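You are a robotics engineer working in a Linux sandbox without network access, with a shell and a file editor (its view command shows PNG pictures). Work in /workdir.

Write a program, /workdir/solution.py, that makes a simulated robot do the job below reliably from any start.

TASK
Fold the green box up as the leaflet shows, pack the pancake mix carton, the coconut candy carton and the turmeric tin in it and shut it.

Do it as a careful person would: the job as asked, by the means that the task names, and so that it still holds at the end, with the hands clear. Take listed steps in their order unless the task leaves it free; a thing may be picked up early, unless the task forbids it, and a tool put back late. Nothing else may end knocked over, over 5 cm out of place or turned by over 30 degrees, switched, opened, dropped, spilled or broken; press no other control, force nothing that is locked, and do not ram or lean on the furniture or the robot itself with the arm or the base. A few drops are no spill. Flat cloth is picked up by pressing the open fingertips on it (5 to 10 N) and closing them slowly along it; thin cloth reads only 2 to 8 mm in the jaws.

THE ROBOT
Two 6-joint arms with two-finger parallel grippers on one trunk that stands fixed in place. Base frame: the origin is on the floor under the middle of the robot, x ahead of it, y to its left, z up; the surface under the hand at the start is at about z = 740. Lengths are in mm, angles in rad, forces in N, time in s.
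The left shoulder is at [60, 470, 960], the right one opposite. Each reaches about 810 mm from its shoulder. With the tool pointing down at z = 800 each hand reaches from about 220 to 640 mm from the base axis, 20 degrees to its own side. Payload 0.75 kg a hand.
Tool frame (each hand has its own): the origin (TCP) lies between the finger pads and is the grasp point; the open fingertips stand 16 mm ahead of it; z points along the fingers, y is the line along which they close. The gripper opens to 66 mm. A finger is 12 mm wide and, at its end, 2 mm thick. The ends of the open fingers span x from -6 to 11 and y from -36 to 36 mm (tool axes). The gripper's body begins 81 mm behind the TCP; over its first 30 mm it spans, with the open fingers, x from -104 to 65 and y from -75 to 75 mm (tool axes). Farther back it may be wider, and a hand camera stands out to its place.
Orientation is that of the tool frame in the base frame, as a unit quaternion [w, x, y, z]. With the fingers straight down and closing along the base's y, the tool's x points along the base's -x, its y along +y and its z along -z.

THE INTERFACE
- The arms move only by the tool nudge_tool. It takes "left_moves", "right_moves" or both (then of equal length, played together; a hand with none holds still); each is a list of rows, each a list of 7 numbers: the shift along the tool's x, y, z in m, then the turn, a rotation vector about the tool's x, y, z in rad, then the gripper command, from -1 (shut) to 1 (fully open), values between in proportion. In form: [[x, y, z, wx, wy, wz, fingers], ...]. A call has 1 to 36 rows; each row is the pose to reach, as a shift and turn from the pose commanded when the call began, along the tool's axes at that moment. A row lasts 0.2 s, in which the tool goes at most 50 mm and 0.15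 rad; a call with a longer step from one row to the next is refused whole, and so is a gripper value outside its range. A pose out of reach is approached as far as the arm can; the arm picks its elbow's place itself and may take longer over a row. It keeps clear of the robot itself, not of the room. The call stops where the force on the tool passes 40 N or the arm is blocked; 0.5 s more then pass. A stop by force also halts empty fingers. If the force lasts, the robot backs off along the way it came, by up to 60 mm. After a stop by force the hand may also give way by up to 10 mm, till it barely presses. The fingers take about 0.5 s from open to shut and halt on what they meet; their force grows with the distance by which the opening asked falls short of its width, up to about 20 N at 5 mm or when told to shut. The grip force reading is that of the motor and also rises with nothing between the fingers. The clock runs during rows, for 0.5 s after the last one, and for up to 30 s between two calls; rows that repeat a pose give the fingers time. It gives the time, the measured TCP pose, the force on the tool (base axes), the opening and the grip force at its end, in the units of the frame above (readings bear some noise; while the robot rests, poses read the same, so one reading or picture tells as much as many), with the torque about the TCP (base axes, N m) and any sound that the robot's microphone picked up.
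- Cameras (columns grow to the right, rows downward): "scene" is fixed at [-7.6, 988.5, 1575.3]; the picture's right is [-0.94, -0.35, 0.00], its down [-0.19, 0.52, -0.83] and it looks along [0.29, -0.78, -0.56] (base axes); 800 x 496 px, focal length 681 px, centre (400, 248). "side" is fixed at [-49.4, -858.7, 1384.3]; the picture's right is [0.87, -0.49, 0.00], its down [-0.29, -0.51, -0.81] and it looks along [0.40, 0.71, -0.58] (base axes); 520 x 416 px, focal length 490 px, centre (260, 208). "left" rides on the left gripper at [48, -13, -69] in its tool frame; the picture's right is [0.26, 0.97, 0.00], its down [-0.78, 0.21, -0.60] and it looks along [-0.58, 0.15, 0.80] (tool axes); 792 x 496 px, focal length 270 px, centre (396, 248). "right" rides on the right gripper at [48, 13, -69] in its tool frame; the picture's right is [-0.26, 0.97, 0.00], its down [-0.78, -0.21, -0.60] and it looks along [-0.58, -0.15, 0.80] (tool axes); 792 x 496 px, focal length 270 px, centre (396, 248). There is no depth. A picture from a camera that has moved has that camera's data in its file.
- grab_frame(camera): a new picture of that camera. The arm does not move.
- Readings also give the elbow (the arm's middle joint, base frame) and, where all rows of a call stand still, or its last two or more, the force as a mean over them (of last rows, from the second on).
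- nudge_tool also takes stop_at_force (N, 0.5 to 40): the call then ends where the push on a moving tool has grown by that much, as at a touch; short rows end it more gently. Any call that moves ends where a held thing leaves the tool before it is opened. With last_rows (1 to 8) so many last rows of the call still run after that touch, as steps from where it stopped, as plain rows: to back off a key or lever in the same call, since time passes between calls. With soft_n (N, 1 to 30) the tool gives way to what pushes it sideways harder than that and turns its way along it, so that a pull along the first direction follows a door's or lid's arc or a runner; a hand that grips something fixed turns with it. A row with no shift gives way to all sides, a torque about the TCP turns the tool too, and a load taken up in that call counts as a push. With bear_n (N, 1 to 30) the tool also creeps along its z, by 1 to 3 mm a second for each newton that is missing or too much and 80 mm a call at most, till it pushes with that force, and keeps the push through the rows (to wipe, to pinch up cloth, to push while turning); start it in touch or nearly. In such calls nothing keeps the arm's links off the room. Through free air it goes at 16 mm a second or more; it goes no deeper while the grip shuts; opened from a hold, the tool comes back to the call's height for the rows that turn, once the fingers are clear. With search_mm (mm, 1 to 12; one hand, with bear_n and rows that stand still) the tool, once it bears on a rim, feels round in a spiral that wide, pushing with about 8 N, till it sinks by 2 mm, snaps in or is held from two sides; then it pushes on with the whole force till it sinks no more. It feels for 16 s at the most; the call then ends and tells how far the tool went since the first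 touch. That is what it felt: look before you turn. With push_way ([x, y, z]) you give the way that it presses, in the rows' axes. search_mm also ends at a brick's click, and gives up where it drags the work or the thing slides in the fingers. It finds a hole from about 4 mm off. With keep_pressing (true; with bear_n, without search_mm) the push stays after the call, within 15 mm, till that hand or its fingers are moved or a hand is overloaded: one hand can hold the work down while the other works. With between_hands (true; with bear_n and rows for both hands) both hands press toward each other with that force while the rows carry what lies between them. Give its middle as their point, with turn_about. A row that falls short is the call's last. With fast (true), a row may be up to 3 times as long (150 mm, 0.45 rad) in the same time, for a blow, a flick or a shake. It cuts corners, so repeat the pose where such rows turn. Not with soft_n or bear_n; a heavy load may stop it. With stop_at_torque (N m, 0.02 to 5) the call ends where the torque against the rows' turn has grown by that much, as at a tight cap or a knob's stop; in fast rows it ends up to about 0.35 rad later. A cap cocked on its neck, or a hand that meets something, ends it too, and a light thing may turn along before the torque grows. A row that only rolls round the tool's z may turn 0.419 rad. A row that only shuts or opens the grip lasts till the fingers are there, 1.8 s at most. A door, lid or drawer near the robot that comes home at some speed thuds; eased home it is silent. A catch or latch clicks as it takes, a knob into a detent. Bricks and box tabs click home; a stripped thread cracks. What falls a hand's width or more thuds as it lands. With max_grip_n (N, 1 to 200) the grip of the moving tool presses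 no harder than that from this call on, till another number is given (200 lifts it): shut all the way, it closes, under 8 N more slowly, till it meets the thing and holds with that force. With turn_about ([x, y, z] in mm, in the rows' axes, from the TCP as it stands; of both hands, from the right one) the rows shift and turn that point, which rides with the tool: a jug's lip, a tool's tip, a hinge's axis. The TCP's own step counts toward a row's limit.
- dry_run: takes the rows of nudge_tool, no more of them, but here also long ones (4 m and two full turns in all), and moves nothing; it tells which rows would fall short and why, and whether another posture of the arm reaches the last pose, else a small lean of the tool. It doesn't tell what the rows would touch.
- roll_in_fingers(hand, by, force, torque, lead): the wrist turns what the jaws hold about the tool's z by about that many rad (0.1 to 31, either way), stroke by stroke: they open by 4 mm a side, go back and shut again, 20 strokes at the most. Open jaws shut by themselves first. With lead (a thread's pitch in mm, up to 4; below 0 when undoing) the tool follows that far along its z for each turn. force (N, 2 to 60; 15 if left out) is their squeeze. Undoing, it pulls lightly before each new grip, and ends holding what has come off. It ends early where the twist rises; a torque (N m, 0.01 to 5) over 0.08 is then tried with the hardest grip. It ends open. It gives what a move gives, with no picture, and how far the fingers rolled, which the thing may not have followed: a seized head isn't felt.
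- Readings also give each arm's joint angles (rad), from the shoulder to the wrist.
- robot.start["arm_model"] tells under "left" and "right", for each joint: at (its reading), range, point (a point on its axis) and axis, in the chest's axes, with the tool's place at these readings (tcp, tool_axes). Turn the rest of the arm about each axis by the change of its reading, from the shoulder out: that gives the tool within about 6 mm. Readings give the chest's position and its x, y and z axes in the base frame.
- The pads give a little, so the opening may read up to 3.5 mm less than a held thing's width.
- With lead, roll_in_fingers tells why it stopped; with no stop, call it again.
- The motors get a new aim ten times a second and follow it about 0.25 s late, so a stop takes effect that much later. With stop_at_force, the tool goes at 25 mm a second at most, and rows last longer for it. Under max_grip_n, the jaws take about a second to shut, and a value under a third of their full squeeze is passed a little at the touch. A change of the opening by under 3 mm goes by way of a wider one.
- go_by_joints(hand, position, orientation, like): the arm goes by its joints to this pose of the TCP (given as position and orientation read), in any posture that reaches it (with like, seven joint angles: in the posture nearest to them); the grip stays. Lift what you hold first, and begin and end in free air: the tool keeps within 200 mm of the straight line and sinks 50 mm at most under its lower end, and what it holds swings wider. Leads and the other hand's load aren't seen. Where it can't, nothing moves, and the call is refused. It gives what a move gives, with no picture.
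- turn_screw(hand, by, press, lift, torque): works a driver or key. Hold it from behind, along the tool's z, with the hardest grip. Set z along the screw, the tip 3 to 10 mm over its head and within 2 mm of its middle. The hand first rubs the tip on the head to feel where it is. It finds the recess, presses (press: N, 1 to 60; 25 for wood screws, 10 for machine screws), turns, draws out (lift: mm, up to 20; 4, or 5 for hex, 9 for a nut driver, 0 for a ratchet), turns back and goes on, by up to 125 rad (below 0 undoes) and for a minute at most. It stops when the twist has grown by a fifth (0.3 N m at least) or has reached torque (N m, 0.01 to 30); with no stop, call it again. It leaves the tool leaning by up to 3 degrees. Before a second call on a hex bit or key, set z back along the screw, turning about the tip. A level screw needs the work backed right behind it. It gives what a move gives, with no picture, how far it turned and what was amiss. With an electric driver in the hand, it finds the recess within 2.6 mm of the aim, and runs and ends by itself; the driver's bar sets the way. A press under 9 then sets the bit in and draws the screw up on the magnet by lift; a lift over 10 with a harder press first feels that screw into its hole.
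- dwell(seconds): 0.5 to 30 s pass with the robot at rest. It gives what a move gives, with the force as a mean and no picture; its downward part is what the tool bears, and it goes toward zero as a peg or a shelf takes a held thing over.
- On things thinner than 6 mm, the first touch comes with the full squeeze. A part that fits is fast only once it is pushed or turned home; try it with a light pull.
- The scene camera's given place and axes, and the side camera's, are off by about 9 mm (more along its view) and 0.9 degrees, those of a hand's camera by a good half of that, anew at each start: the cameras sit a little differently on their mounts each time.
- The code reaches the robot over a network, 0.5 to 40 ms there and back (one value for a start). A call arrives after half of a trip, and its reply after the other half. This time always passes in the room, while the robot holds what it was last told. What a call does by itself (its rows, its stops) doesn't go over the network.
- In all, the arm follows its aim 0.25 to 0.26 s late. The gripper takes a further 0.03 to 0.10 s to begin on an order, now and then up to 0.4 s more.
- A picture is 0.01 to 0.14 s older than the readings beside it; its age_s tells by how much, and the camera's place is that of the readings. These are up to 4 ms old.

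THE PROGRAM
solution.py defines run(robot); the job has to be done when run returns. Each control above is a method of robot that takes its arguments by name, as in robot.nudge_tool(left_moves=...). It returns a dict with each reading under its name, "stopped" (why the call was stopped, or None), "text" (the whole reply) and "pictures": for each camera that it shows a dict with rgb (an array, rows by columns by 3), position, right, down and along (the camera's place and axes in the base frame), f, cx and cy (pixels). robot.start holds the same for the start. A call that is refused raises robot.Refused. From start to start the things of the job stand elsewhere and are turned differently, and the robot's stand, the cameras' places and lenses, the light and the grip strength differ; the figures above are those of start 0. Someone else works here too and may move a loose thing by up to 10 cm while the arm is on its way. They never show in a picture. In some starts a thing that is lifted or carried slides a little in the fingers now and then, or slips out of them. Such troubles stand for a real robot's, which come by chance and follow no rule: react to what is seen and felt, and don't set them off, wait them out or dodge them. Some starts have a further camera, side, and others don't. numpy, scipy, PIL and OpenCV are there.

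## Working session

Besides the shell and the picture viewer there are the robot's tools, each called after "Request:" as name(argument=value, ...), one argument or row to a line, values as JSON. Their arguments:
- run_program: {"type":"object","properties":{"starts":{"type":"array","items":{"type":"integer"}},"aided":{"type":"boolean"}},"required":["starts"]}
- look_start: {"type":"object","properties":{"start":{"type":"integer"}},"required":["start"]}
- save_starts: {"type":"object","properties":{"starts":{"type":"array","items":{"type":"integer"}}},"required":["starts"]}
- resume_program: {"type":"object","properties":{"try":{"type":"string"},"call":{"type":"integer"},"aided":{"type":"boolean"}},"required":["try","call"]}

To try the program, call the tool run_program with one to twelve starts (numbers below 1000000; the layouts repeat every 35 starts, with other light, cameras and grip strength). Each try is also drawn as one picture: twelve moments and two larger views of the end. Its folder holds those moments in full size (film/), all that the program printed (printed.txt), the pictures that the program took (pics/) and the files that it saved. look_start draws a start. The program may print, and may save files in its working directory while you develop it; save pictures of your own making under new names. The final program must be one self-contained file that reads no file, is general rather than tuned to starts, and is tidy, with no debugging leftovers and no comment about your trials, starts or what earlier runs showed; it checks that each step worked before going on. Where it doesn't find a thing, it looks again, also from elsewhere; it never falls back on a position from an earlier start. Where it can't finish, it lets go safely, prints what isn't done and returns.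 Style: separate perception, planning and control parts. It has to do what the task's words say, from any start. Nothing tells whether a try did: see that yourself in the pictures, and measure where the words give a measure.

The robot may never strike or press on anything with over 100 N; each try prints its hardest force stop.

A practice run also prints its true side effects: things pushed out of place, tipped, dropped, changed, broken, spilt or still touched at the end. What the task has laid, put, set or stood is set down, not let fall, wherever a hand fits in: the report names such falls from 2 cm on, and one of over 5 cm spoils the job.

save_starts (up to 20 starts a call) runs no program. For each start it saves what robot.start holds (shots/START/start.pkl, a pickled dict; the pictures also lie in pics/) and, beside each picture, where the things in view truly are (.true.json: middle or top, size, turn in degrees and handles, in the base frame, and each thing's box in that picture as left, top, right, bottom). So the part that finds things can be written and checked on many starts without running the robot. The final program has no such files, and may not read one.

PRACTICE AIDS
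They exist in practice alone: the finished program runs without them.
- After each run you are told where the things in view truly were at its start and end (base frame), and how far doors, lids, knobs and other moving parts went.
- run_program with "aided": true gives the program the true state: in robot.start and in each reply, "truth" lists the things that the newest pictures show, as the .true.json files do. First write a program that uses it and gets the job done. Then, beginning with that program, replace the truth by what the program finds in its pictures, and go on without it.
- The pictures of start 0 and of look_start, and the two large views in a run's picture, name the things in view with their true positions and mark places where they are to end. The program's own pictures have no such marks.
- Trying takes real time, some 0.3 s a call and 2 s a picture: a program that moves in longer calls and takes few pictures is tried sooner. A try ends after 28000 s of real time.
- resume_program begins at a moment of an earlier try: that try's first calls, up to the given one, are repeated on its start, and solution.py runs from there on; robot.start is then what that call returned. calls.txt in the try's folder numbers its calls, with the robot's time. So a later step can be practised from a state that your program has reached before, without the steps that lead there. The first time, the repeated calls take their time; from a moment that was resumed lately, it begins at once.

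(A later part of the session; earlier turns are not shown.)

Request:
run_program(
  starts=[25,12,3,13,11,20,0,7],
  aided=true,
)

```text
start 25: the program ran to its end; ended at 937 s after 617 calls; force stops 1, the hardest at 43 N; side effects: none; picture: runs/066_start25/film.png
truly, at the start (base frame, mm): green box middle [373.0, -59.0, 741.0], turned 165.0 degrees; pancake mix carton middle [463.0, -484.0, 752.0], turned -158.0 degrees; green box inside top [372.0, -60.0, 743.0], turned 165.0 degrees; coconut candy carton middle [448.0, 234.0, 750.0], turned 4.0 degrees; turmeric tin middle [314.0, 267.0, 751.0], turned -145.0 degrees; green box back wall middle [340.0, -177.0, 741.0], turned to -0.0 degrees (shut 90.0, open 0.0); green box left back ear middle [454.0, -208.0, 741.0], turned to 0.0 degrees (shut 90.0, open 0.0); green box right front ear middle [292.0, 91.0, 741.0], turned to -0.0 degrees (shut 90.0, open 0.0); green box wall top middle [413.0, 89.0, 741.0], turned to -0.0 degrees (shut 90.0, open 0.0); green box lid middle [308.0, -291.0, 741.0], turned to 0.0 degrees (shut 90.0, open 0.0); green box inner wall middle [421.0, 117.0, 741.0], turned to -0.0 degrees (shut 90.0, open 0.0); green box front wall middle [405.0, 60.0, 741.0], turned to -0.0 degrees (shut 90.0, open 0.0); green box left lid wing middle [411.0, -323.0, 741.0], turned to 0.0 degrees (shut 90.0, open 0.0); green box right back ear middle [226.0, -145.0, 741.0], turned to 0.0 degrees (shut 90.0, open 0.0); green box left side middle [486.0, -90.0, 741.0], turned to 0.0 degrees (shut 90.0, open 0.0); green box right side middle [259.0, -27.0, 741.0], turned to 0.0 degrees (shut 90.0, open 0.0)
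truly, at the end (base frame, mm): green box middle [275.0, 216.0, 742.0], turned 177.0 degrees; pancake mix carton middle [463.0, -484.0, 752.0], turned -158.0 degrees; green box inside top [275.0, 214.0, 744.0], turned 177.0 degrees; coconut candy carton middle [456.0, 418.0, 750.0], turned 1.0 degrees; turmeric tin middle [321.0, 398.0, 751.0], turned -144.0 degrees; green box left lid wing middle [346.0, -32.0, 765.0], turned to 102.2 degrees (shut 90.0, open 0.0); green box lid middle [264.0, -25.0, 745.0], turned to 3.5 degrees (shut 90.0, open 0.0); green box right lid wing middle [156.0, -23.0, 745.0], turned to 0.9 degrees (shut 90.0, open 0.0); green box lid flap middle [258.0, -132.0, 763.0], turned to 42.5 degrees (shut 90.0, open 0.0); green box back wall middle [269.0, 93.0, 742.0], turned to -2.0 degrees (shut 90.0, open 0.0); green box right back ear middle [209.0, 124.0, 769.0], turned to 86.8 degrees (shut 90.0, open 0.0); green box left back ear middle [333.0, 119.0, 770.0], turned to 88.6 degrees (shut 90.0, open 0.0); green box right side middle [184.0, 220.0, 769.0], turned to 90.6 degrees (shut 90.0, open 0.0); green box left side middle [367.0, 211.0, 769.0], turned to 89.8 degrees (shut 90.0, open 0.0); green box right front ear middle [218.0, 313.0, 768.0], turned to 87.8 degrees (shut 90.0, open 0.0); green box inner wall middle [281.0, 318.0, 794.0], turned to 63.8 degrees (shut 90.0, open 0.0)
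truly, parts that move: green box back wall turns from 90 (shut) to 0 (open) degrees: -0 at the start, -3 to 0.3 on the way, -2 at the end; green box left back ear turns from 90 (shut) to 0 (open) degrees: 0 at the start, -51.5 to 157.3 on the way, 88.6 at the end; green box right front ear turns from 90 (shut) to 0 (open) degrees: -0 at the start, -50.2 to 152.5 on the way, 87.8 at the end; green box wall top turns from 90 (shut) to 0 (open) degrees: -0 at the start, -0 to 97.7 on the way, 54 at the end; green box lid turns from 90 (shut) to 0 (open) degrees: 0 at the start, -0.3 to 79.8 on the way, 3.5 at the end; green box inner wall turns from 90 (shut) to 0 (open) degrees: -0 at the start, -0 to 111.5 on the way, 63.8 at the end; green box front wall turns from 90 (shut) to 0 (open) degrees: -0 at the start, -0.1 to 90.5 on the way, 51.2 at the end; green box left lid wing turns from 90 (shut) to 0 (open) degrees: 0 at the start, 0 to 172 on the way, 102.2 at the end
FAIL folding the near wing did not work
END t937 front=52 top=54 inner=64 back=-2 lid=4 flap=42 ns=91 nfe=88 nbe=87 fs=90 ffe=87 fbe=89 fw=102

start 12: the program ran to its end; ended at 764 s after 489 calls; force stops 1, the hardest at 40 N; side effects: none; picture: runs/066_start12/film.png
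truly, at the start (base frame, mm): green box middle [459.0, 78.0, 741.0], turned -175.0 degrees; pancake mix carton middle [408.0, -432.0, 752.0], turned -172.0 degrees; green box inside top [459.0, 76.0, 743.0], turned -175.0 degrees; coconut candy carton middle [631.0, 349.0, 750.0], turned -27.0 degrees; turmeric tin middle [300.0, 374.0, 751.0], turned -114.0 degrees; green box right back ear middle [353.0, -55.0, 741.0], turned to 0.0 degrees (shut 90.0, open 0.0); green box right lid wing middle [374.0, -176.0, 741.0], turned to 0.0 degrees (shut 90.0, open 0.0); green box back wall middle [470.0, -45.0, 741.0], turned to -0.0 degrees (shut 90.0, open 0.0); green box right front ear middle [330.0, 189.0, 741.0], turned to -0.0 degrees (shut 90.0, open 0.0); green box right side middle [341.0, 67.0, 741.0], turned to 0.0 degrees (shut 90.0, open 0.0); green box lid middle [481.0, -162.0, 741.0], turned to 0.0 degrees (shut 90.0, open 0.0); green box inner wall middle [441.0, 260.0, 741.0], turned to -0.0 degrees (shut 90.0, open 0.0); green box wall top middle [444.0, 230.0, 741.0], turned to -0.0 degrees (shut 90.0, open 0.0); green box front wall middle [447.0, 201.0, 741.0], turned to -0.0 degrees (shut 90.0, open 0.0); green box lid flap middle [492.0, -275.0, 741.0], turned to 0.0 degrees (shut 90.0, open 0.0); green box left back ear middle [588.0, -33.0, 741.0], turned to 0.0 degrees (shut 90.0, open 0.0)
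truly, at the end (base frame, mm): green box middle [503.0, 307.0, 742.0], turned 174.0 degrees; pancake mix carton middle [408.0, -432.0, 752.0], turned -172.0 degrees; green box inside top [503.0, 305.0, 744.0], turned 174.0 degrees; coconut candy carton middle [657.0, 353.0, 750.0], turned -34.0 degrees; turmeric tin middle [300.0, 374.0, 751.0], turned -114.0 degrees; green box lid flap middle [468.0, -43.0, 776.0], turned to -0.2 degrees (shut 90.0, open 0.0); green box right lid wing middle [372.0, 76.0, 758.0], turned to 0.2 degrees (shut 90.0, open 0.0); green box lid middle [479.0, 68.0, 757.0], turned to 11.7 degrees (shut 90.0, open 0.0); green box left lid wing middle [586.0, 54.0, 758.0], turned to 1.2 degrees (shut 90.0, open 0.0); green box back wall middle [491.0, 185.0, 742.0], turned to -2.5 degrees (shut 90.0, open 0.0); green box right back ear middle [432.0, 221.0, 770.0], turned to 89.5 degrees (shut 90.0, open 0.0); leaflet middle [771.0, 62.0, 873.0], turned -83.0 degrees; green box left back ear middle [556.0, 208.0, 770.0], turned to 88.8 degrees (shut 90.0, open 0.0); green box right side middle [412.0, 317.0, 769.0], turned to 89.2 degrees (shut 90.0, open 0.0); green box left side middle [595.0, 298.0, 769.0], turned to 89.2 degrees (shut 90.0, open 0.0)
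truly, parts that move: green box right back ear turns from 90 (shut) to 0 (open) degrees: 0 at the start, -55.6 to 158.7 on the way, 89.5 at the end; green box right lid wing turns from 90 (shut) to 0 (open) degrees: 0 at the start, 0 to 0.3 on the way, 0.2 at the end; green box back wall turns from 90 (shut) to 0 (open) degrees: -0 at the start, -2.7 to 0.3 on the way, -2.5 at the end; green box right front ear turns from 90 (shut) to 0 (open) degrees: -0 at the start, -50.1 to 151.7 on the way, 89.6 at the end; green box right side turns from 90 (shut) to 0 (open) degrees: 0 at the start, 0 to 153.9 on the way, 89.2 at the end; green box lid turns from 90 (shut) to 0 (open) degrees: 0 at the start, -0.2 to 78.8 on the way, 11.7 at the end; green box inner wall turns from 90 (shut) to 0 (open) degrees: -0 at the start, -0 to 104.8 on the way, 89.7 at the end; green box wall top turns from 90 (shut) to 0 (open) degrees: -0 at the start, -0 to 96.9 on the way, 89.5 at the end
FAIL folding the far wing did not work
END t764 front=90 top=90 inner=90 back=-2 lid=12 ns=89 nfe=90 nbe=90 fs=89 ffe=90 fbe=89

start 3: the program ran to its end; ended at 972 s after 660 calls; force stops 0; side effects: none; picture: runs/066_start3/film.png
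truly, at the start (base frame, mm): green box middle [420.0, 112.0, 741.0], turned -168.0 degrees; pancake mix carton middle [468.0, -513.0, 752.0], turned 20.0 degrees; green box inside top [420.0, 110.0, 743.0], turned -168.0 degrees; coconut candy carton middle [435.0, 426.0, 750.0], turned 11.0 degrees; turmeric tin middle [325.0, 366.0, 751.0], turned 13.0 degrees; green box inner wall middle [381.0, 290.0, 741.0], turned to -0.0 degrees (shut 90.0, open 0.0); green box wall top middle [387.0, 261.0, 741.0], turned to -0.0 degrees (shut 90.0, open 0.0); green box front wall middle [393.0, 232.0, 741.0], turned to -0.0 degrees (shut 90.0, open 0.0); green box left front ear middle [509.0, 257.0, 741.0], turned to -0.0 degrees (shut 90.0, open 0.0); green box right back ear middle [331.0, -33.0, 741.0], turned to 0.0 degrees (shut 90.0, open 0.0); green box right front ear middle [278.0, 206.0, 741.0], turned to -0.0 degrees (shut 90.0, open 0.0); green box right side middle [304.0, 86.0, 741.0], turned to 0.0 degrees (shut 90.0, open 0.0); green box right lid wing middle [367.0, -151.0, 741.0], turned to 0.0 degrees (shut 90.0, open 0.0); green box back wall middle [446.0, -9.0, 741.0], turned to -0.0 degrees (shut 90.0, open 0.0); green box left side middle [535.0, 137.0, 741.0], turned to 0.0 degrees (shut 90.0, open 0.0); green box lid middle [472.0, -124.0, 741.0], turned to 0.0 degrees (shut 90.0, open 0.0)
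truly, at the end (base frame, mm): green box middle [282.0, 211.0, 742.0], turned -174.0 degrees; pancake mix carton middle [468.0, -513.0, 752.0], turned 20.0 degrees; green box inside top [282.0, 210.0, 744.0], turned -174.0 degrees; coconut candy carton middle [435.0, 426.0, 750.0], turned 11.0 degrees; turmeric tin middle [324.0, 369.0, 751.0], turned 12.0 degrees; green box lid middle [307.0, -29.0, 745.0], turned to 3.5 degrees (shut 90.0, open 0.0); green box left lid wing middle [415.0, -21.0, 745.0], turned to 0.1 degrees (shut 90.0, open 0.0); green box lid flap middle [319.0, -138.0, 759.0], turned to 28.0 degrees (shut 90.0, open 0.0); green box right lid wing middle [200.0, -43.0, 745.0], turned to 0.3 degrees (shut 90.0, open 0.0); green box left back ear middle [354.0, 125.0, 770.0], turned to 89.7 degrees (shut 90.0, open 0.0); green box back wall middle [295.0, 89.0, 742.0], turned to -2.0 degrees (shut 90.0, open 0.0); green box right back ear middle [230.0, 112.0, 770.0], turned to 88.6 degrees (shut 90.0, open 0.0); green box left side middle [373.0, 221.0, 769.0], turned to 89.7 degrees (shut 90.0, open 0.0); green box right side middle [191.0, 202.0, 769.0], turned to 89.4 degrees (shut 90.0, open 0.0); leaflet middle [714.0, -87.0, 873.0], turned -87.0 degrees; green box left front ear middle [334.0, 312.0, 768.0], turned to 87.0 degrees (shut 90.0, open 0.0)
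truly, parts that move: green box inner wall turns from 90 (shut) to 0 (open) degrees: -0 at the start, -0 to 110.9 on the way, 63.9 at the end; green box wall top turns from 90 (shut) to 0 (open) degrees: -0 at the start, -0 to 98 on the way, 54.3 at the end; green box front wall turns from 90 (shut) to 0 (open) degrees: -0 at the start, -0.1 to 90.6 on the way, 50.2 at the end; green box left front ear turns from 90 (shut) to 0 (open) degrees: -0 at the start, -56.1 to 153.9 on the way, 87 at the end; green box right back ear turns from 90 (shut) to 0 (open) degrees: 0 at the start, -55.1 to 158.6 on the way, 88.6 at the end; green box right front ear turns from 90 (shut) to 0 (open) degrees: -0 at the start, -50.8 to 154.9 on the way, 87.1 at the end; green box right side turns from 90 (shut) to 0 (open) degrees: 0 at the start, 0 to 153.8 on the way, 89.4 at the end; green box right lid wing turns from 90 (shut) to 0 (open) degrees: 0 at the start, 0 to 0.3 on the way, 0.3 at the end
FAIL folding the far wing did not work
END t972 front=52 top=54 inner=64 back=-2 lid=4 flap=28 ns=89 nfe=87 nbe=89 fs=90 ffe=87 fbe=90

start 13: the program ran to its end; ended at 786 s after 527 calls; force stops 0; side effects: none; picture: runs/066_start13/film.png
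truly, at the start (base frame, mm): green box middle [448.0, 80.0, 741.0], turned 179.0 degrees; pancake mix carton middle [529.0, -398.0, 752.0], turned -151.0 degrees; green box inside top [448.0, 78.0, 743.0], turned 179.0 degrees; coconut candy carton middle [477.0, 421.0, 750.0], turned 116.0 degrees; turmeric tin middle [354.0, 388.0, 751.0], turned 96.0 degrees; green box right back ear middle [329.0, -41.0, 741.0], turned to 0.0 degrees (shut 90.0, open 0.0); green box right lid wing middle [338.0, -164.0, 741.0], turned to 0.0 degrees (shut 90.0, open 0.0); green box back wall middle [447.0, -43.0, 741.0], turned to -0.0 degrees (shut 90.0, open 0.0); green box lid middle [446.0, -161.0, 741.0], turned to 0.0 degrees (shut 90.0, open 0.0); green box right side middle [330.0, 81.0, 741.0], turned to 0.0 degrees (shut 90.0, open 0.0); green box inner wall middle [450.0, 262.0, 741.0], turned to -0.0 degrees (shut 90.0, open 0.0); green box wall top middle [450.0, 233.0, 741.0], turned to -0.0 degrees (shut 90.0, open 0.0); green box lid flap middle [445.0, -275.0, 741.0], turned to 0.0 degrees (shut 90.0, open 0.0); green box left back ear middle [565.0, -44.0, 741.0], turned to 0.0 degrees (shut 90.0, open 0.0); green box left lid wing middle [554.0, -166.0, 741.0], turned to 0.0 degrees (shut 90.0, open 0.0); green box front wall middle [450.0, 203.0, 741.0], turned to -0.0 degrees (shut 90.0, open 0.0)
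truly, at the end (base frame, mm): green box middle [558.0, 273.0, 745.0], turned 166.0 degrees; pancake mix carton middle [518.0, -444.0, 752.0], turned 179.0 degrees; green box inside top [558.0, 271.0, 747.0], turned 166.0 degrees; coconut candy carton middle [486.0, 425.0, 750.0], turned -178.0 degrees; turmeric tin middle [327.0, 399.0, 751.0], turned 97.0 degrees; green box right lid wing middle [394.0, 62.0, 747.0], turned to 0.2 degrees (shut 90.0, open 0.0); green box lid middle [500.0, 39.0, 747.0], turned to 6.5 degrees (shut 90.0, open 0.0); green box left lid wing middle [603.0, 9.0, 748.0], turned to 1.3 degrees (shut 90.0, open 0.0); green box lid flap middle [472.0, -71.0, 754.0], turned to 0.4 degrees (shut 90.0, open 0.0); green box back wall middle [528.0, 153.0, 743.0], turned to -2.6 degrees (shut 90.0, open 0.0); green box right back ear middle [476.0, 196.0, 770.0], turned to 88.7 degrees (shut 90.0, open 0.0); green box left back ear middle [596.0, 166.0, 771.0], turned to 88.7 degrees (shut 90.0, open 0.0); leaflet middle [776.0, 103.0, 873.0], turned -87.0 degrees; green box right side middle [470.0, 295.0, 772.0], turned to 91.9 degrees (shut 90.0, open 0.0); green box left side middle [647.0, 250.0, 772.0], turned to 90.1 degrees (shut 90.0, open 0.0); green box right front ear middle [522.0, 379.0, 771.0], turned to 88.5 degrees (shut 90.0, open 0.0)
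truly, parts that move: green box right back ear turns from 90 (shut) to 0 (open) degrees: 0 at the start, -59.1 to 158.4 on the way, 88.7 at the end; green box right lid wing turns from 90 (shut) to 0 (open) degrees: 0 at the start, 0 to 0.2 on the way, 0.2 at the end; green box back wall turns from 90 (shut) to 0 (open) degrees: -0 at the start, -2.8 to 0.3 on the way, -2.6 at the end; green box lid turns from 90 (shut) to 0 (open) degrees: 0 at the start, -0.3 to 77.8 on the way, 6.5 at the end; green box right side turns from 90 (shut) to 0 (open) degrees: 0 at the start, 0 to 154.9 on the way, 91.9 at the end; green box inner wall turns from 90 (shut) to 0 (open) degrees: -0 at the start, -0 to 110.3 on the way, 63.8 at the end; green box wall top turns from 90 (shut) to 0 (open) degrees: -0 at the start, -0 to 97.2 on the way, 54.5 at the end; green box lid flap turns from 90 (shut) to 0 (open) degrees: 0 at the start, -0.1 to 3.3 on the way, 0.4 at the end
FAIL folding the far wing did not work
END t786 front=52 top=55 inner=64 back=-3 lid=6 ns=92 nfe=88 nbe=89 fs=90 ffe=87 fbe=89

start 11: the program ran to its end; ended at 132 s after 88 calls; force stops 0; side effects: none; picture: runs/066_start11/film.png
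truly, at the start (base frame, mm): green box middle [495.0, 30.0, 741.0], turned 173.0 degrees; pancake mix carton middle [516.0, -467.0, 752.0], turned -68.0 degrees; green box inside top [495.0, 28.0, 743.0], turned 173.0 degrees; coconut candy carton middle [593.0, 405.0, 750.0], turned -107.0 degrees; turmeric tin middle [488.0, 431.0, 751.0], turned -15.0 degrees; green box right back ear middle [362.0, -77.0, 741.0], turned to 0.0 degrees (shut 90.0, open 0.0); green box right lid wing middle [357.0, -199.0, 741.0], turned to 0.0 degrees (shut 90.0, open 0.0); green box right front ear middle [393.0, 166.0, 741.0], turned to -0.0 degrees (shut 90.0, open 0.0); green box back wall middle [479.0, -92.0, 741.0], turned to -0.0 degrees (shut 90.0, open 0.0); green box inner wall middle [518.0, 211.0, 741.0], turned to -0.0 degrees (shut 90.0, open 0.0); green box right side middle [378.0, 45.0, 741.0], turned to 0.0 degrees (shut 90.0, open 0.0); green box wall top middle [514.0, 182.0, 741.0], turned to -0.0 degrees (shut 90.0, open 0.0); green box lid middle [465.0, -209.0, 741.0], turned to 0.0 degrees (shut 90.0, open 0.0); green box front wall middle [510.0, 152.0, 741.0], turned to -0.0 degrees (shut 90.0, open 0.0); green box lid flap middle [450.0, -322.0, 741.0], turned to 0.0 degrees (shut 90.0, open 0.0); green box left back ear middle [597.0, -106.0, 741.0], turned to 0.0 degrees (shut 90.0, open 0.0)
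truly, at the end (base frame, mm): green box middle [495.0, 30.0, 741.0], turned 173.0 degrees; pancake mix carton middle [516.0, -467.0, 752.0], turned -68.0 degrees; green box inside top [495.0, 28.0, 743.0], turned 173.0 degrees; coconut candy carton middle [593.0, 405.0, 750.0], turned -107.0 degrees; turmeric tin middle [488.0, 431.0, 751.0], turned -15.0 degrees; green box right front ear middle [393.0, 166.0, 741.0], turned to -0.0 degrees (shut 90.0, open 0.0); green box inner wall middle [518.0, 211.0, 741.0], turned to -0.0 degrees (shut 90.0, open 0.0); green box wall top middle [514.0, 182.0, 741.0], turned to -0.0 degrees (shut 90.0, open 0.0); green box front wall middle [510.0, 152.0, 741.0], turned to -0.0 degrees (shut 90.0, open 0.0); green box right side middle [378.0, 45.0, 741.0], turned to 0.0 degrees (shut 90.0, open 0.0); green box lid flap middle [450.0, -322.0, 741.0], turned to 0.0 degrees (shut 90.0, open 0.0); green box left front ear middle [627.0, 137.0, 741.0], turned to -0.0 degrees (shut 90.0, open 0.0)
truly, parts that move: green box right back ear turns from 90 (shut) to 0 (open) degrees: 0 at the start, 0 to 0 on the way, 0 at the end; green box right lid wing turns from 90 (shut) to 0 (open) degrees: 0 at the start, 0 to 0 on the way, 0 at the end; green box right front ear turns from 90 (shut) to 0 (open) degrees: -0 at the start, -0 to -0 on the way, -0 at the end; green box back wall turns from 90 (shut) to 0 (open) degrees: -0 at the start, -0 to -0 on the way, -0 at the end; green box inner wall turns from 90 (shut) to 0 (open) degrees: -0 at the start, -0 to -0 on the way, -0 at the end; green box right side turns from 90 (shut) to 0 (open) degrees: 0 at the start, 0 to 0 on the way, 0 at the end; green box wall top turns from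 90 (shut) to 0 (open) degrees: -0 at the start, -0 to -0 on the way, -0 at the end; green box lid turns from 90 (shut) to 0 (open) degrees: 0 at the start, 0 to 0 on the way, 0 at the end
FAIL the right hand cannot reach [ 630. -689.  810.]
END t132

start 20: the program ran to its end; ended at 114 s after 93 calls; force stops 0; side effects: none; picture: runs/066_start20/film.png
truly, at the start (base frame, mm): green box middle [425.0, 4.0, 741.0], turned 149.0 degrees; pancake mix carton middle [398.0, -441.0, 752.0], turned 137.0 degrees; green box inside top [424.0, 3.0, 743.0], turned 149.0 degrees; coconut candy carton middle [481.0, 448.0, 750.0], turned -55.0 degrees; turmeric tin middle [324.0, 377.0, 751.0], turned 142.0 degrees; green box right back ear middle [260.0, -39.0, 741.0], turned to 0.0 degrees (shut 90.0, open 0.0); green box back wall middle [361.0, -101.0, 741.0], turned to -0.0 degrees (shut 90.0, open 0.0); green box right front ear middle [387.0, 170.0, 741.0], turned to -0.0 degrees (shut 90.0, open 0.0); green box right lid wing middle [205.0, -149.0, 741.0], turned to 0.0 degrees (shut 90.0, open 0.0); green box lid middle [299.0, -202.0, 741.0], turned to 0.0 degrees (shut 90.0, open 0.0); green box right side middle [323.0, 66.0, 741.0], turned to 0.0 degrees (shut 90.0, open 0.0); green box left back ear middle [462.0, -162.0, 741.0], turned to 0.0 degrees (shut 90.0, open 0.0); green box wall top middle [504.0, 135.0, 741.0], turned to -0.0 degrees (shut 90.0, open 0.0); green box inner wall middle [519.0, 160.0, 741.0], turned to -0.0 degrees (shut 90.0, open 0.0); green box front wall middle [488.0, 110.0, 741.0], turned to -0.0 degrees (shut 90.0, open 0.0); green box left lid wing middle [390.0, -261.0, 741.0], turned to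 0.0 degrees (shut 90.0, open 0.0)
truly, at the end (base frame, mm): green box middle [402.0, 16.0, 742.0], turned 166.0 degrees; pancake mix carton middle [398.0, -441.0, 752.0], turned 137.0 degrees; green box inside top [402.0, 15.0, 743.0], turned 166.0 degrees; coconut candy carton middle [481.0, 448.0, 750.0], turned -55.0 degrees; turmeric tin middle [323.0, 400.0, 751.0], turned 143.0 degrees; green box back wall middle [373.0, -103.0, 741.0], turned to 0.0 degrees (shut 90.0, open 0.0); green box wall top middle [438.0, 165.0, 742.0], turned to 0.6 degrees (shut 90.0, open 0.0); green box front wall middle [431.0, 136.0, 742.0], turned to -0.0 degrees (shut 90.0, open 0.0); green box inner wall middle [445.0, 194.0, 742.0], turned to -0.0 degrees (shut 90.0, open 0.0); green box right front ear middle [316.0, 163.0, 742.0], turned to 0.0 degrees (shut 90.0, open 0.0); green box left back ear middle [488.0, -131.0, 742.0], turned to 0.1 degrees (shut 90.0, open 0.0); green box right back ear middle [258.0, -75.0, 742.0], turned to 0.1 degrees (shut 90.0, open 0.0); green box lid middle [345.0, -218.0, 741.0], turned to 0.0 degrees (shut 90.0, open 0.0); green box left front ear middle [546.0, 107.0, 742.0], turned to 0.0 degrees (shut 90.0, open 0.0); green box left side middle [517.0, -12.0, 742.0], turned to 0.1 degrees (shut 90.0, open 0.0); green box left lid wing middle [449.0, -247.0, 742.0], turned to 0.1 degrees (shut 90.0, open 0.0)
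truly, parts that move: green box right back ear turns from 90 (shut) to 0 (open) degrees: 0 at the start, 0 to 0.1 on the way, 0.1 at the end; green box back wall turns from 90 (shut) to 0 (open) degrees: -0 at the start, -0 to -0 on the way, 0 at the end; green box right front ear turns from 90 (shut) to 0 (open) degrees: -0 at the start, -0 to -0 on the way, 0 at the end; green box right lid wing turns from 90 (shut) to 0 (open) degrees: 0 at the start, 0 to 0 on the way, 0 at the end; green box lid turns from 90 (shut) to 0 (open) degrees: 0 at the start, 0 to 0 on the way, 0 at the end; green box right side turns from 90 (shut) to 0 (open) degrees: 0 at the start, 0 to 0.1 on the way, 0.1 at the end; green box left back ear turns from 90 (shut) to 0 (open) degrees: 0 at the start, 0 to 0.1 on the way, 0.1 at the end; green box wall top turns from 90 (shut) to 0 (open) degrees: -0 at the start, -0 to 0.6 on the way, 0.6 at the end
FAIL placing the box did not work
END t114

start 0: the program ran to its end; ended at 255 s after 193 calls; force stops 1, the hardest at 41 N; side effects: none; picture: runs/066_start0/film.png
truly, at the start (base frame, mm): green box middle [416.0, 10.0, 741.0], turned 178.0 degrees; pancake mix carton middle [409.0, -531.0, 752.0], turned 136.0 degrees; green box inside top [416.0, 8.0, 743.0], turned 178.0 degrees; coconut candy carton middle [437.0, 346.0, 750.0], turned 148.0 degrees; turmeric tin middle [328.0, 304.0, 751.0], turned -40.0 degrees; green box right back ear middle [293.0, -108.0, 741.0], turned to 0.0 degrees (shut 90.0, open 0.0); green box right lid wing middle [298.0, -230.0, 741.0], turned to 0.0 degrees (shut 90.0, open 0.0); green box right front ear middle [304.0, 137.0, 741.0], turned to -0.0 degrees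 (shut 90.0, open 0.0); green box back wall middle [411.0, -113.0, 741.0], turned to -0.0 degrees (shut 90.0, open 0.0); green box lid middle [406.0, -231.0, 741.0], turned to 0.0 degrees (shut 90.0, open 0.0); green box wall top middle [423.0, 163.0, 741.0], turned to -0.0 degrees (shut 90.0, open 0.0); green box front wall middle [422.0, 133.0, 741.0], turned to -0.0 degrees (shut 90.0, open 0.0); green box inner wall middle [424.0, 192.0, 741.0], turned to -0.0 degrees (shut 90.0, open 0.0); green box right side middle [298.0, 15.0, 741.0], turned to 0.0 degrees (shut 90.0, open 0.0); green box left back ear middle [529.0, -118.0, 741.0], turned to 0.0 degrees (shut 90.0, open 0.0); green box lid flap middle [401.0, -345.0, 741.0], turned to 0.0 degrees (shut 90.0, open 0.0)
truly, at the end (base frame, mm): green box middle [532.0, -70.0, 742.0], turned 172.0 degrees; pancake mix carton middle [409.0, -531.0, 752.0], turned 136.0 degrees; green box inside top [532.0, -72.0, 744.0], turned 172.0 degrees; coconut candy carton middle [563.0, 478.0, 750.0], turned 175.0 degrees; turmeric tin middle [261.0, 461.0, 751.0], turned -39.0 degrees; green box left lid wing middle [605.0, -319.0, 784.0], turned to 0.9 degrees (shut 90.0, open 0.0); green box lid middle [498.0, -300.0, 782.0], turned to 27.5 degrees (shut 90.0, open 0.0); green box right side middle [416.0, -53.0, 742.0], turned to 0.9 degrees (shut 90.0, open 0.0); green box lid flap middle [483.0, -400.0, 833.0], turned to 1.2 degrees (shut 90.0, open 0.0); green box right back ear middle [398.0, -174.0, 743.0], turned to 0.1 degrees (shut 90.0, open 0.0); green box left back ear middle [631.0, -209.0, 744.0], turned to 1.1 degrees (shut 90.0, open 0.0); green box back wall middle [514.0, -192.0, 742.0], turned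 to -1.4 degrees (shut 90.0, open 0.0); green box right front ear middle [434.0, 68.0, 742.0], turned to 0.2 degrees (shut 90.0, open 0.0); green box right lid wing middle [391.0, -287.0, 784.0], turned to 0.4 degrees (shut 90.0, open 0.0); green box front wall middle [551.0, 52.0, 742.0], turned to 0.2 degrees (shut 90.0, open 0.0); green box left side middle [649.0, -88.0, 743.0], turned to 1.2 degrees (shut 90.0, open 0.0)
truly, parts that move: green box right back ear turns from 90 (shut) to 0 (open) degrees: 0 at the start, 0 to 0.2 on the way, 0.1 at the end; green box right lid wing turns from 90 (shut) to 0 (open) degrees: 0 at the start, 0 to 0.4 on the way, 0.4 at the end; green box right front ear turns from 90 (shut) to 0 (open) degrees: -0 at the start, -0 to 0.2 on the way, 0.2 at the end; green box back wall turns from 90 (shut) to 0 (open) degrees: -0 at the start, -2.7 to -0 on the way, -1.4 at the end; green box lid turns from 90 (shut) to 0 (open) degrees: 0 at the start, 0 to 78.8 on the way, 27.5 at the end; green box wall top turns from 90 (shut) to 0 (open) degrees: -0 at the start, -0 to 0.6 on the way, 0.5 at the end; green box front wall turns from 90 (shut) to 0 (open) degrees: -0 at the start, -0.9 to 0.2 on the way, 0.2 at the end; green box inner wall turns from 90 (shut) to 0 (open) degrees: -0 at the start, -0 to -0 on the way, -0 at the end
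FAIL folding the far wing did not work
END t255 lid=28

start 7: the program ran to its end; ended at 521 s after 414 calls; force stops 0; side effects: kit turmeric on the floor; kit turmeric was dropped, not set down; picture: runs/066_start7/film.png
truly, at the start (base frame, mm): green box middle [452.0, 101.0, 741.0], turned -176.0 degrees; pancake mix carton middle [520.0, -404.0, 752.0], turned -113.0 degrees; green box inside top [453.0, 99.0, 743.0], turned -176.0 degrees; coconut candy carton middle [541.0, 428.0, 750.0], turned -63.0 degrees; turmeric tin middle [312.0, 407.0, 751.0], turned 28.0 degrees; green box inner wall middle [440.0, 283.0, 741.0], turned to -0.0 degrees (shut 90.0, open 0.0); green box wall top middle [442.0, 254.0, 741.0], turned to -0.0 degrees (shut 90.0, open 0.0); green box right front ear middle [326.0, 215.0, 741.0], turned to -0.0 degrees (shut 90.0, open 0.0); green box front wall middle [444.0, 224.0, 741.0], turned to -0.0 degrees (shut 90.0, open 0.0); green box right side middle [335.0, 93.0, 741.0], turned to 0.0 degrees (shut 90.0, open 0.0); green box right back ear middle [343.0, -29.0, 741.0], turned to 0.0 degrees (shut 90.0, open 0.0); green box left front ear middle [562.0, 231.0, 741.0], turned to -0.0 degrees (shut 90.0, open 0.0); green box right lid wing middle [361.0, -151.0, 741.0], turned to 0.0 degrees (shut 90.0, open 0.0); green box back wall middle [461.0, -22.0, 741.0], turned to -0.0 degrees (shut 90.0, open 0.0); green box left side middle [570.0, 109.0, 741.0], turned to 0.0 degrees (shut 90.0, open 0.0); green box lid middle [469.0, -140.0, 741.0], turned to 0.0 degrees (shut 90.0, open 0.0)
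truly, at the end (base frame, mm): green box middle [544.0, 218.0, 742.0], turned 144.0 degrees; pancake mix carton middle [520.0, -404.0, 752.0], turned -113.0 degrees; green box inside top [543.0, 217.0, 744.0], turned 144.0 degrees; coconut candy carton middle [545.0, 539.0, 750.0], turned 0.0 degrees; turmeric tin middle [238.0, 461.0, 11.0], turned 32.0 degrees; green box lid middle [401.0, 23.0, 744.0], turned to 3.5 degrees (shut 90.0, open 0.0); green box left lid wing middle [486.0, -43.0, 745.0], turned to 0.9 degrees (shut 90.0, open 0.0); green box lid flap middle [334.0, -68.0, 748.0], turned to 0.8 degrees (shut 90.0, open 0.0); green box right lid wing middle [312.0, 84.0, 745.0], turned to 0.4 degrees (shut 90.0, open 0.0); green box back wall middle [471.0, 119.0, 742.0], turned to -2.0 degrees (shut 90.0, open 0.0); green box left back ear middle [567.0, 49.0, 744.0], turned to 0.7 degrees (shut 90.0, open 0.0); green box right back ear middle [376.0, 189.0, 744.0], turned to 0.8 degrees (shut 90.0, open 0.0); leaflet middle [771.0, -43.0, 873.0], turned -102.0 degrees; green box left side middle [639.0, 148.0, 743.0], turned to 0.8 degrees (shut 90.0, open 0.0); green box right side middle [448.0, 288.0, 743.0], turned to 0.8 degrees (shut 90.0, open 0.0); green box front wall middle [616.0, 318.0, 742.0], turned to 0.4 degrees (shut 90.0, open 0.0)
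truly, parts that move: green box inner wall turns from 90 (shut) to 0 (open) degrees: -0 at the start, -0 to 0.3 on the way, 0.3 at the end; green box wall top turns from 90 (shut) to 0 (open) degrees: -0 at the start, -0.2 to 0.5 on the way, 0.4 at the end; green box right front ear turns from 90 (shut) to 0 (open) degrees: -0 at the start, -0 to 0.7 on the way, 0.6 at the end; green box front wall turns from 90 (shut) to 0 (open) degrees: -0 at the start, -0.1 to 0.5 on the way, 0.4 at the end; green box right side turns from 90 (shut) to 0 (open) degrees: 0 at the start, 0 to 1 on the way, 0.8 at the end; green box right back ear turns from 90 (shut) to 0 (open) degrees: 0 at the start, 0 to 1.1 on the way, 0.8 at the end; green box left front ear turns from 90 (shut) to 0 (open) degrees: -0 at the start, -0 to 0.6 on the way, 0.5 at the end; green box right lid wing turns from 90 (shut) to 0 (open) degrees: 0 at the start, 0 to 0.5 on the way, 0.4 at the end
FAIL folding the far wing did not work
END t521 back=-2 lid=4
```

```bash
cd /workdir; for s in 25 12 3 13 11 20 0 7; do echo -n "$s: "; ls -l --time-style=+%H:%M:%S runs/066_start$s/job.pkl runs/066_start$s/log.txt | awk '{printf "%s ",$6}'; echo; done; grep -v "plan\|^inner\|  spot\|carried\|lifted" runs/066_start25/log.txt | cut -c1-190 | head -120
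```

```text
25: 21:50:13 22:22:38 
12: 21:50:54 22:15:45 
3: 21:50:54 22:23:08 
13: 21:50:56 22:15:43 
11: 21:50:56 21:52:50 
20: 21:50:12 21:52:31 
0: 21:50:13 21:57:48 
7: 21:50:15 22:08:18 
survey 2736 [370. -60.] edge 180.0 leaflet [608. -44.]
turmeri left width 51.8 30.0 [320. 400.]
coconut left width 44.0 30.1 [460. 420.]
STATE t119 [393.  12.] 170 {}
== far side right -76 30 1 pin [-90.   1.   1.] [ 0.62 -0.41 -0.67]
  caught [392.  12.] 170  tip [50.5  1.1] w18 [8. 7.] [-1. -1. 21.]
  levered [384.  13.] 167 fs=16 fbe=46 tip [43.7 34.4] w13 [11. -4.] [-1.  0. 21.]
  caught [386.  12.] 167 fbe=15 tip [51.2  0.4] w46 [-6. 18.] [ 0.  1. 22.]
stopped: stopped in row 15 (right hand): the held thing left the tool; the commanded pose is now the measured one [array([-1.3,  0.6,  3.5]), array([-0.1,  0.7, -0.9])]
stopped: stopped in row 1 (right hand): the held thing left the tool; the commanded pose is now the measured one [array([-1.2,  1.1,  0.1]), array([-0.4,  0.3,  1.2])]
  levered [384.  14.] 166 fs=12 fbe=87 tip [-6.9 56.6] w0 [ 3. -1.] [ 1. -1. 19.]
  deep [380.  14.] 165 front=1 fs=11 fbe=48 tip [51.2  4.2] w25 [5. 3.] [-1. -0. 21.]
  raised [377.  14.] 165 front=1 fs=81 fbe=48 tip [ 8.4 47.6] w3 [ 8. -0.] [-0. -1. 21.]
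  swept [377.  14.] 165 front=1 fs=88 fbe=-40 tip [14.3 46.2] w49 [-1.  4.] [ 1. -0. 20.]
  back [377.  14.] 165 front=1 fs=86 fbe=-5 tip [ 4.9 41.5] w48 [ 3. -3.] [-1. -0. 21.]
over tip [-25.7  35.3] r,u 43.6 -2.5 F [ 7. -1.] ang 129.4 [0. 0.]
held tip [-34.1  18.4] r,u 38.7 -2.0 F [ 2. 23.] ang 154.6 [-0.  1.]
done tip [13.8 80.7] r,u 80.2 -16.9 F [ 0. -2.] ang 92.2 [-0.  1.]
STATE t222 [377.  15.] 165 {'fs': 92, 'ffe': -32, 'fbe': -13}
STATE t243 [393.  14.] 172 {'fs': 92, 'ffe': -32, 'fbe': -13}
== near side left -76 30 1 pin [-120.    1.    1.] [ 0.1   0.64 -0.77]
  caught [397.  13.] 172 fs=92 ffe=-32 fbe=-13 tip [51.6  0.3] w38 [11. 13.] [ 0. -3. 21.]
  levered [399.  12.] 170 ns=11 nfe=38 fs=92 ffe=-32 fbe=-13 tip [48.  27.1] w32 [12. -0.] [ 4. -1. 18.]
  caught [400.  12.] 171 nfe=13 fs=92 ffe=-32 fbe=-13 tip [49.9 -0.2] w47 [11. 17.] [ 2. -2. 19.]
stopped: stopped in row 15 (left hand): the held thing left the tool; the commanded pose is now the measured one [array([-2.6,  0.9,  0.3]), array([ 1.4, -0.6,  2.5])]
  levered [413.   5.] 170 ns=35 nfe=62 fs=92 ffe=-31 fbe=-13 tip [23.5 53.8] w28 [4. 3.] [ 6. -0. 15.]
  deep [414.   5.] 170 ns=20 nfe=33 fs=92 ffe=-31 fbe=-13 tip [47.7  3.2] w32 [8. 3.] [ 5. -0. 19.]
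  raised [414.   4.] 170 ns=81 nfe=33 fs=92 ffe=-31 fbe=-13 tip [ 8.4 37.9] w13 [ 5. -5.] [ 5.  0. 21.]
  swept [414.   5.] 170 ns=91 nfe=-35 fs=92 ffe=-31 fbe=-13 tip [12.3 45.6] w48 [-0. -2.] [ 5. -1. 20.]
  back [414.   5.] 170 ns=86 nfe=-4 fs=92 ffe=-31 fbe=-13 tip [ 6.  35.6] w48 [5. 3.] [ 5. -0. 21.]
over tip [-24.2  28.3] r,u 37.1 -2.6 F [7. 4.] ang 134.5 [0. 0.]
held tip [-32.3  17.3] r,u 36.7 -1.4 F [13. 16.] ang 154.0 [0. 0.]
done tip [14.6 75.7] r,u 75.4 -15.8 F [ 1. -3.] ang 90.9 [0. 0.]
STATE t358 [411.   5.] 171 {'ns': 91, 'nfe': -19, 'nbe': -30, 'fs': 92, 'ffe': -31, 'fbe': -13}
STATE t375 [393.   6.] 175 {'ns': 91, 'nfe': -19, 'nbe': -30, 'fs': 92, 'ffe': -31, 'fbe': -13}
near front ear (6, -1) pushed 152.0 87.0 [ 3.2 -5.1 -4.7] 2.5 (np.float64(3.497172384652991), np.float64(0.0178589384162407))
far front ear (6, -1) pushed 154.0 87.0 [-4.6  6.4  4.6] 2.5 (np.float64(4.257124146765261), np.float64(0.01482370646065562))
STATE t442 [393.   7.] 175 {'ns': 88, 'nfe': 86, 'nbe': -30, 'fs': 89, 'ffe': 88, 'fbe': -12}
near back ear (6, 1) pushed 154.0 90.0 [ -4.8 -14.2   8. ] 2.8 (np.float64(7.1677817487898245), np.float64(0.038691672876551446))
far back ear (6, 1) pushed 157.0 84.0 [-5.2 -7.8  7.5] 3.4 (np.float64(5.680904020115899), np.float64(0.006635367372255898))
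STATE t513 [395.  10.] 175 {'ns': 90, 'nfe': 86, 'nbe': 88, 'fs': 90, 'ffe': 88, 'fbe': 90}
== front 0 1 pin [ 0. 45.  3.] [ 0.21  0.27 -0.94]
  caught [395.   9.] 175 ns=90 nfe=86 nbe=88 fs=90 ffe=88 fbe=90 tip [57.7 -2.5] w44 [11. 13.] [-3. -3. 24.]
  tipped [395.   9.] 175 front=6 top=38 inner=20 ns=90 nfe=86 nbe=88 fs=90 ffe=88 fbe=90 tip [31.3 36.5] w36 [ 4. -1.] [-2. -2. 25.]
  deep [395.   9.] 175 top=23 inner=12 ns=90 nfe=86 nbe=88 fs=90 ffe=88 fbe=90 tip [42.4  9.4] w22 [8. 7.] [-2. -3. 23.]
stopped: stopped in row 6 (left hand): the held thing left the tool; the commanded pose is now the measured one [array([0.5, 0.6, 2.6]), array([-1.2, -2.1,  6.4])]
stopped: stopped in row 4 (left hand): the held thing left the tool; the commanded pose is now the measured one [array([ 1. , -0.8,  0.8]), array([-2. , -1.4,  6.4])]
  raised [396.   8.] 175 front=18 top=43 inner=20 ns=90 nfe=86 nbe=88 fs=90 ffe=88 fbe=90 tip [16.1 21.8] w2 [ 6. -3.] [-1. -2. 24.]
curled tip [19.9 24.7] r,u 31.3 5.0 F [7. 1.] ang 42.1 [-2.  0.]
STATE t569 [396.   8.] 175 {'front': 13, 'top': 19, 'inner': 7, 'ns': 90, 'nfe': 86, 'nbe': 88, 'fs': 90, 'ffe': 88, 'fbe': 90}
stopped: stopped in row 3 (left hand): the held thing left the tool; the commanded pose is now the measured one [array([ 3.1, -3.3,  3.7]), array([-3.2, -3.3,  7.4])]
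snap 20.8
snap 18.3
snap 8.1
seated [ 90.  70. 108.]
STATE t616 [396.   8.] 175 {'front': 90, 'top': 70, 'inner': 108, 'ns': 90, 'nfe': 90, 'nbe': 88, 'fs': 90, 'ffe': 90, 'fbe': 90}
STATE t631 [385. 152.] 179 {'front': 52, 'top': 54, 'inner': 64, 'ns': 90, 'nfe': 87, 'nbe': 88, 'fs': 90, 'ffe': 88, 'fbe': 90}
edge w51 tip [237.6  -1. ] r,u 237.6 -1.0 F [ 7. 14.] ang 0.0 [0. 0.]
raised w24 tip [199.4  86.8] r,u 202.0 80.5 F [4. 0.] ang 1.8 [-1.  3.]
lowered w0 tip [201.9  39.6] r,u 203.0 33.3 F [-2. -2.] ang 1.8 [-1.  3.]
edge w39 tip [228.2  -0.9] r,u 228.1 -6.9 F [8. 9.] ang 1.5 [0. 0.]
raised w34 tip [208.9  91.1] r,u 227.8 -5.8 F [7. 2.] ang 25.0 [-0. -1.]
lowered w34 tip [226.6  33.3] r,u 229.0 -4.5 F [3. 3.] ang 9.5 [-1. -1.]
STATE t683 [384. 154.] 180 {'front': 52, 'top': 54, 'inner': 64, 'lid': 6, 'ns': 90, 'nfe': 87, 'nbe': 88, 'fs': 90, 'ffe': 88, 'fbe': 90}
under tip [204.6   3.3] r,u 202.6 -28.3 F [1. 1.] ang 8.9 [0. 0.]
up tip [ 39.4 195.7] r,u 199.6 -4.2 F [ 5. -1.] ang 79.8 [-0. -0.]
STATE t705 [384. 155.] 180 {'front': 52, 'top': 54, 'inner': 64, 'lid': 35, 'ns': 90, 'nfe': 87, 'nbe': 88, 'fs': 90, 'ffe': 88, 'fbe': 90}
== far wing right 0 30 1 pin [-90.   0.   1.] [ 0.6  -0.43 -0.67]
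Trouble with folding the far wing: the right hand cannot reach [501. -28. 783.]
== far wing left 35 -20 -1 pin [-105.   -0.    1.] [ 0.11  0.73 -0.67]
  risen [306. 194.] -162 front=52 top=54 inner=64 back=-3 lid=4 flap=43 ns=89 nfe=87 nbe=87 fs=90 ffe=88 fbe=89 tip [43.6 -2.2] w66 [-1.  0.] [-0. -2.  2.]
  pressed [301. 196.] -165 front=52 top=54 inner=64 back=-2 lid=2 flap=43 ns=89 nfe=87 nbe=87 fs=90 ffe=88 fbe=89 fw=1 tip [21.7  7. ] w0 [ 1. -2.] [-1. -1. 22.]
  raised [301. 196.] -165 front=52 top=54 inner=64 back=-2 lid=2 flap=43 ns=89 nfe=87 nbe=87 fs=90 ffe=88 fbe=89 fw=1 tip [-4.  25.4] w0 [ 3. -1.] [-0. -1. 23.]
  risen [302. 196.] -165 front=52 top=54 inner=64 back=-2 lid=4 flap=43 ns=89 nfe=87 nbe=87 fs=90 ffe=88 fbe=89 tip [44.4 -1.9] w66 [ 4. -1.] [-2. -2.  2.]
  pressed [296. 197.] -168 front=52 top=54 inner=64 back=-2 lid=2 flap=43 ns=89 nfe=87 nbe=87 fs=90 ffe=88 fbe=89 fw=1 tip [20.4  6.9] w0 [-0. -1.] [-1. -1. 24.]
  raised [296. 197.] -168 front=52 top=54 inner=64 back=-2 lid=2 flap=43 ns=89 nfe=87 nbe=87 fs=90 ffe=88 fbe=89 fw=1 tip [-4.8 26. ] w0 [ 4. -2.] [-1. -2. 23.]
  risen [296. 197.] -168 front=52 top=54 inner=64 back=-2 lid=4 flap=43 ns=89 nfe=87 nbe=87 fs=90 ffe=88 fbe=89 tip [52.8 -1.8] w65 [-2.  9.] [-2. -2.  1.]
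  pressed [290. 197.] -171 front=52 top=54 inner=64 back=-2 lid=2 flap=43 ns=89 nfe=87 nbe=87 fs=90 ffe=88 fbe=89 fw=1 tip [22.9  7.1] w0 [ 1. -2.] [-0. -1. 23.]
  raised [290. 198.] -171 front=52 top=54 inner=64 back=-2 lid=2 flap=43 ns=89 nfe=87 nbe=87 fs=90 ffe=88 fbe=89 fw=1 tip [-3.7 25.7] w0 [ 3. -2.] [-1. -2. 23.]
  risen [290. 198.] -171 front=52 top=54 inner=64 back=-2 lid=4 flap=43 ns=89 nfe=87 nbe=87 fs=90 ffe=88 fbe=89 tip [52.1 -1.4] w66 [ 1. -3.] [-1. -2.  2.]
  pressed [285. 198.] -174 front=52 top=54 inner=64 back=-2 lid=2 flap=43 ns=89 nfe=87 nbe=87 fs=90 ffe=88 fbe=89 fw=1 tip [22.4  8. ] w0 [ 3. -1.] [-1. -2. 24.]
  raised [285. 198.] -174 front=52 top=54 inner=64 back=-2 lid=2 flap=43 ns=89 nfe=87 nbe=87 fs=90 ffe=88 fbe=89 fw=1 tip [-3.5 26.9] w0 [ 4. -2.] [-0. -2. 23.]
  risen [285. 198.] -174 front=52 top=54 inner=64 back=-2 lid=4 flap=43 ns=89 nfe=87 nbe=87 fs=90 ffe=87 fbe=89 fw=1 tip [50.8  2. ] w66 [-2. -2.] [-2. -2.  2.]
  pressed [276. 205.] -178 front=52 top=54 inner=64 back=-2 lid=2 flap=43 ns=89 nfe=87 nbe=87 nw=1 fs=90 ffe=87 fbe=89 fw=9 tip [45.3  7.3] w8 [ 9. -3.] [-2. -0. 22.]
  raised [272. 211.] -179 front=52 top=54 inner=64 back=-2 lid=2 flap=43 ns=89 nfe=87 nbe=87 nw=1 fs=90 ffe=87 fbe=89 fw=46 tip [29.9 32.4] w3 [10. -0.] [-3. -1. 24.]
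  deep [272. 211.] -179 front=52 top=54 inner=64 back=-2 lid=2 flap=43 ns=89 nfe=87 nbe=87 nw=1 fs=90 ffe=87 fbe=89 fw=18 tip [36.2 18. ] w43 [-5. 22.] [ -7. -14.  32.]
  raised [272. 211.] -179 front=52 top=54 inner=64 back=-2 lid=2 flap=43 ns=89 nfe=87 nbe=87 nw=1 fs=90 ffe=87 fbe=89 fw=18 tip [-1.9 21.5] w17 [10. -4.] [-6. -1. 24.]
  deep [272. 211.] -179 front=52 top=54 inner=64 back=-2 lid=2 flap=43 ns=89 nfe=87 nbe=87 nw=1 fs=90 ffe=87 fbe=89 fw=19 tip [37.7  1. ] w52 [4. 5.] [-2. -3. 24.]
  raised [272. 212.] -179 front=52 top=54 inner=64 back=-2 lid=2 flap=43 ns=89 nfe=87 nbe=87 nw=1 fs=90 ffe=87 fbe=89 fw=66 tip [13.7 24.6] w38 [16. -6.] [-8. -3. 28.]
over tip [ 6.4 27.6] r,u 28.3 -1.3 F [25. -2.] ang 79.5 [0. 4.]
stopped: stopped in row 5 (right hand): the force on the tool passed its limit at 43 N (the readings are from after the stop) (hand on the other arm); the commanded pose is now the measured 
Trouble with folding the far wing: stopped in row 5 (right hand): the force on the tool passed its limit at 43 N (the readings are from after the stop) (hand on the other arm); the commanded
== far wing right 0 20 1 pin [-105.   15.    1.] [-0.04 -0.74 -0.67]
  deep [272. 222.] 180 front=52 top=54 inner=64 back=-2 lid=2 flap=42 ns=91 nfe=88 nbe=87 nw=1 fs=90 ffe=87 fbe=89 fw=67 tip [ 8.7 18.2] w6 [3. 5.] [-1.  1. 23.]
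  raised [278. 218.] 177 front=52 top=54 inner=64 back=-2 lid=2 flap=42 ns=91 nfe=88 nbe=87 nw=1 fs=90 ffe=87 fbe=89 fw=80 tip [ 1.8 20.2] w3 [ 10. -11.] [-0. -0. 23.]
over tip [-10.7  27. ] r,u 28.9 -2.5 F [ 9. -2.] ang 116.5 [-3. -2.]
held tip [-24.6   9. ] r,u 25.7 -5.5 F [ 5. 10.] ang 172.0 [-4. -2.]
done tip [14.4 68.7] r,u 64.1 -28.7 F [-1. -2.] ang 102.2 [-4. -2.]
STATE t928 [278. 217.] 176 {'front': 52, 'top': 54, 'inner': 64, 'back': -2, 'lid': 4, 'flap': 42, 'ns': 91, 'nfe': 88, 'nbe': 87, 'fs': 90, 'ffe': 87, 'fbe': 89, 'fw': 102}
Trouble with folding the near wing: no arm posture was found for the near wing
Trouble with folding the near wing: no arm posture was found for the near wing
Trouble with folding the near wing: no arm posture was found for the near wing
FAIL folding the near wing did not work
STATE t937 [278. 217.] 176 {'front': 52, 'top': 54, 'inner': 64, 'back': -2, 'lid': 4, 'flap': 42, 'ns': 91, 'nfe': 88, 'nbe': 87, 'fs': 90, 'ffe': 87, 'fbe': 89, 'fw': 102}
END t937 front=52 top=54 inner=64 back=-2 lid=4 flap=42 ns=91 nfe=88 nbe=87 fs=90 ffe=87 fbe=89 fw=102
```

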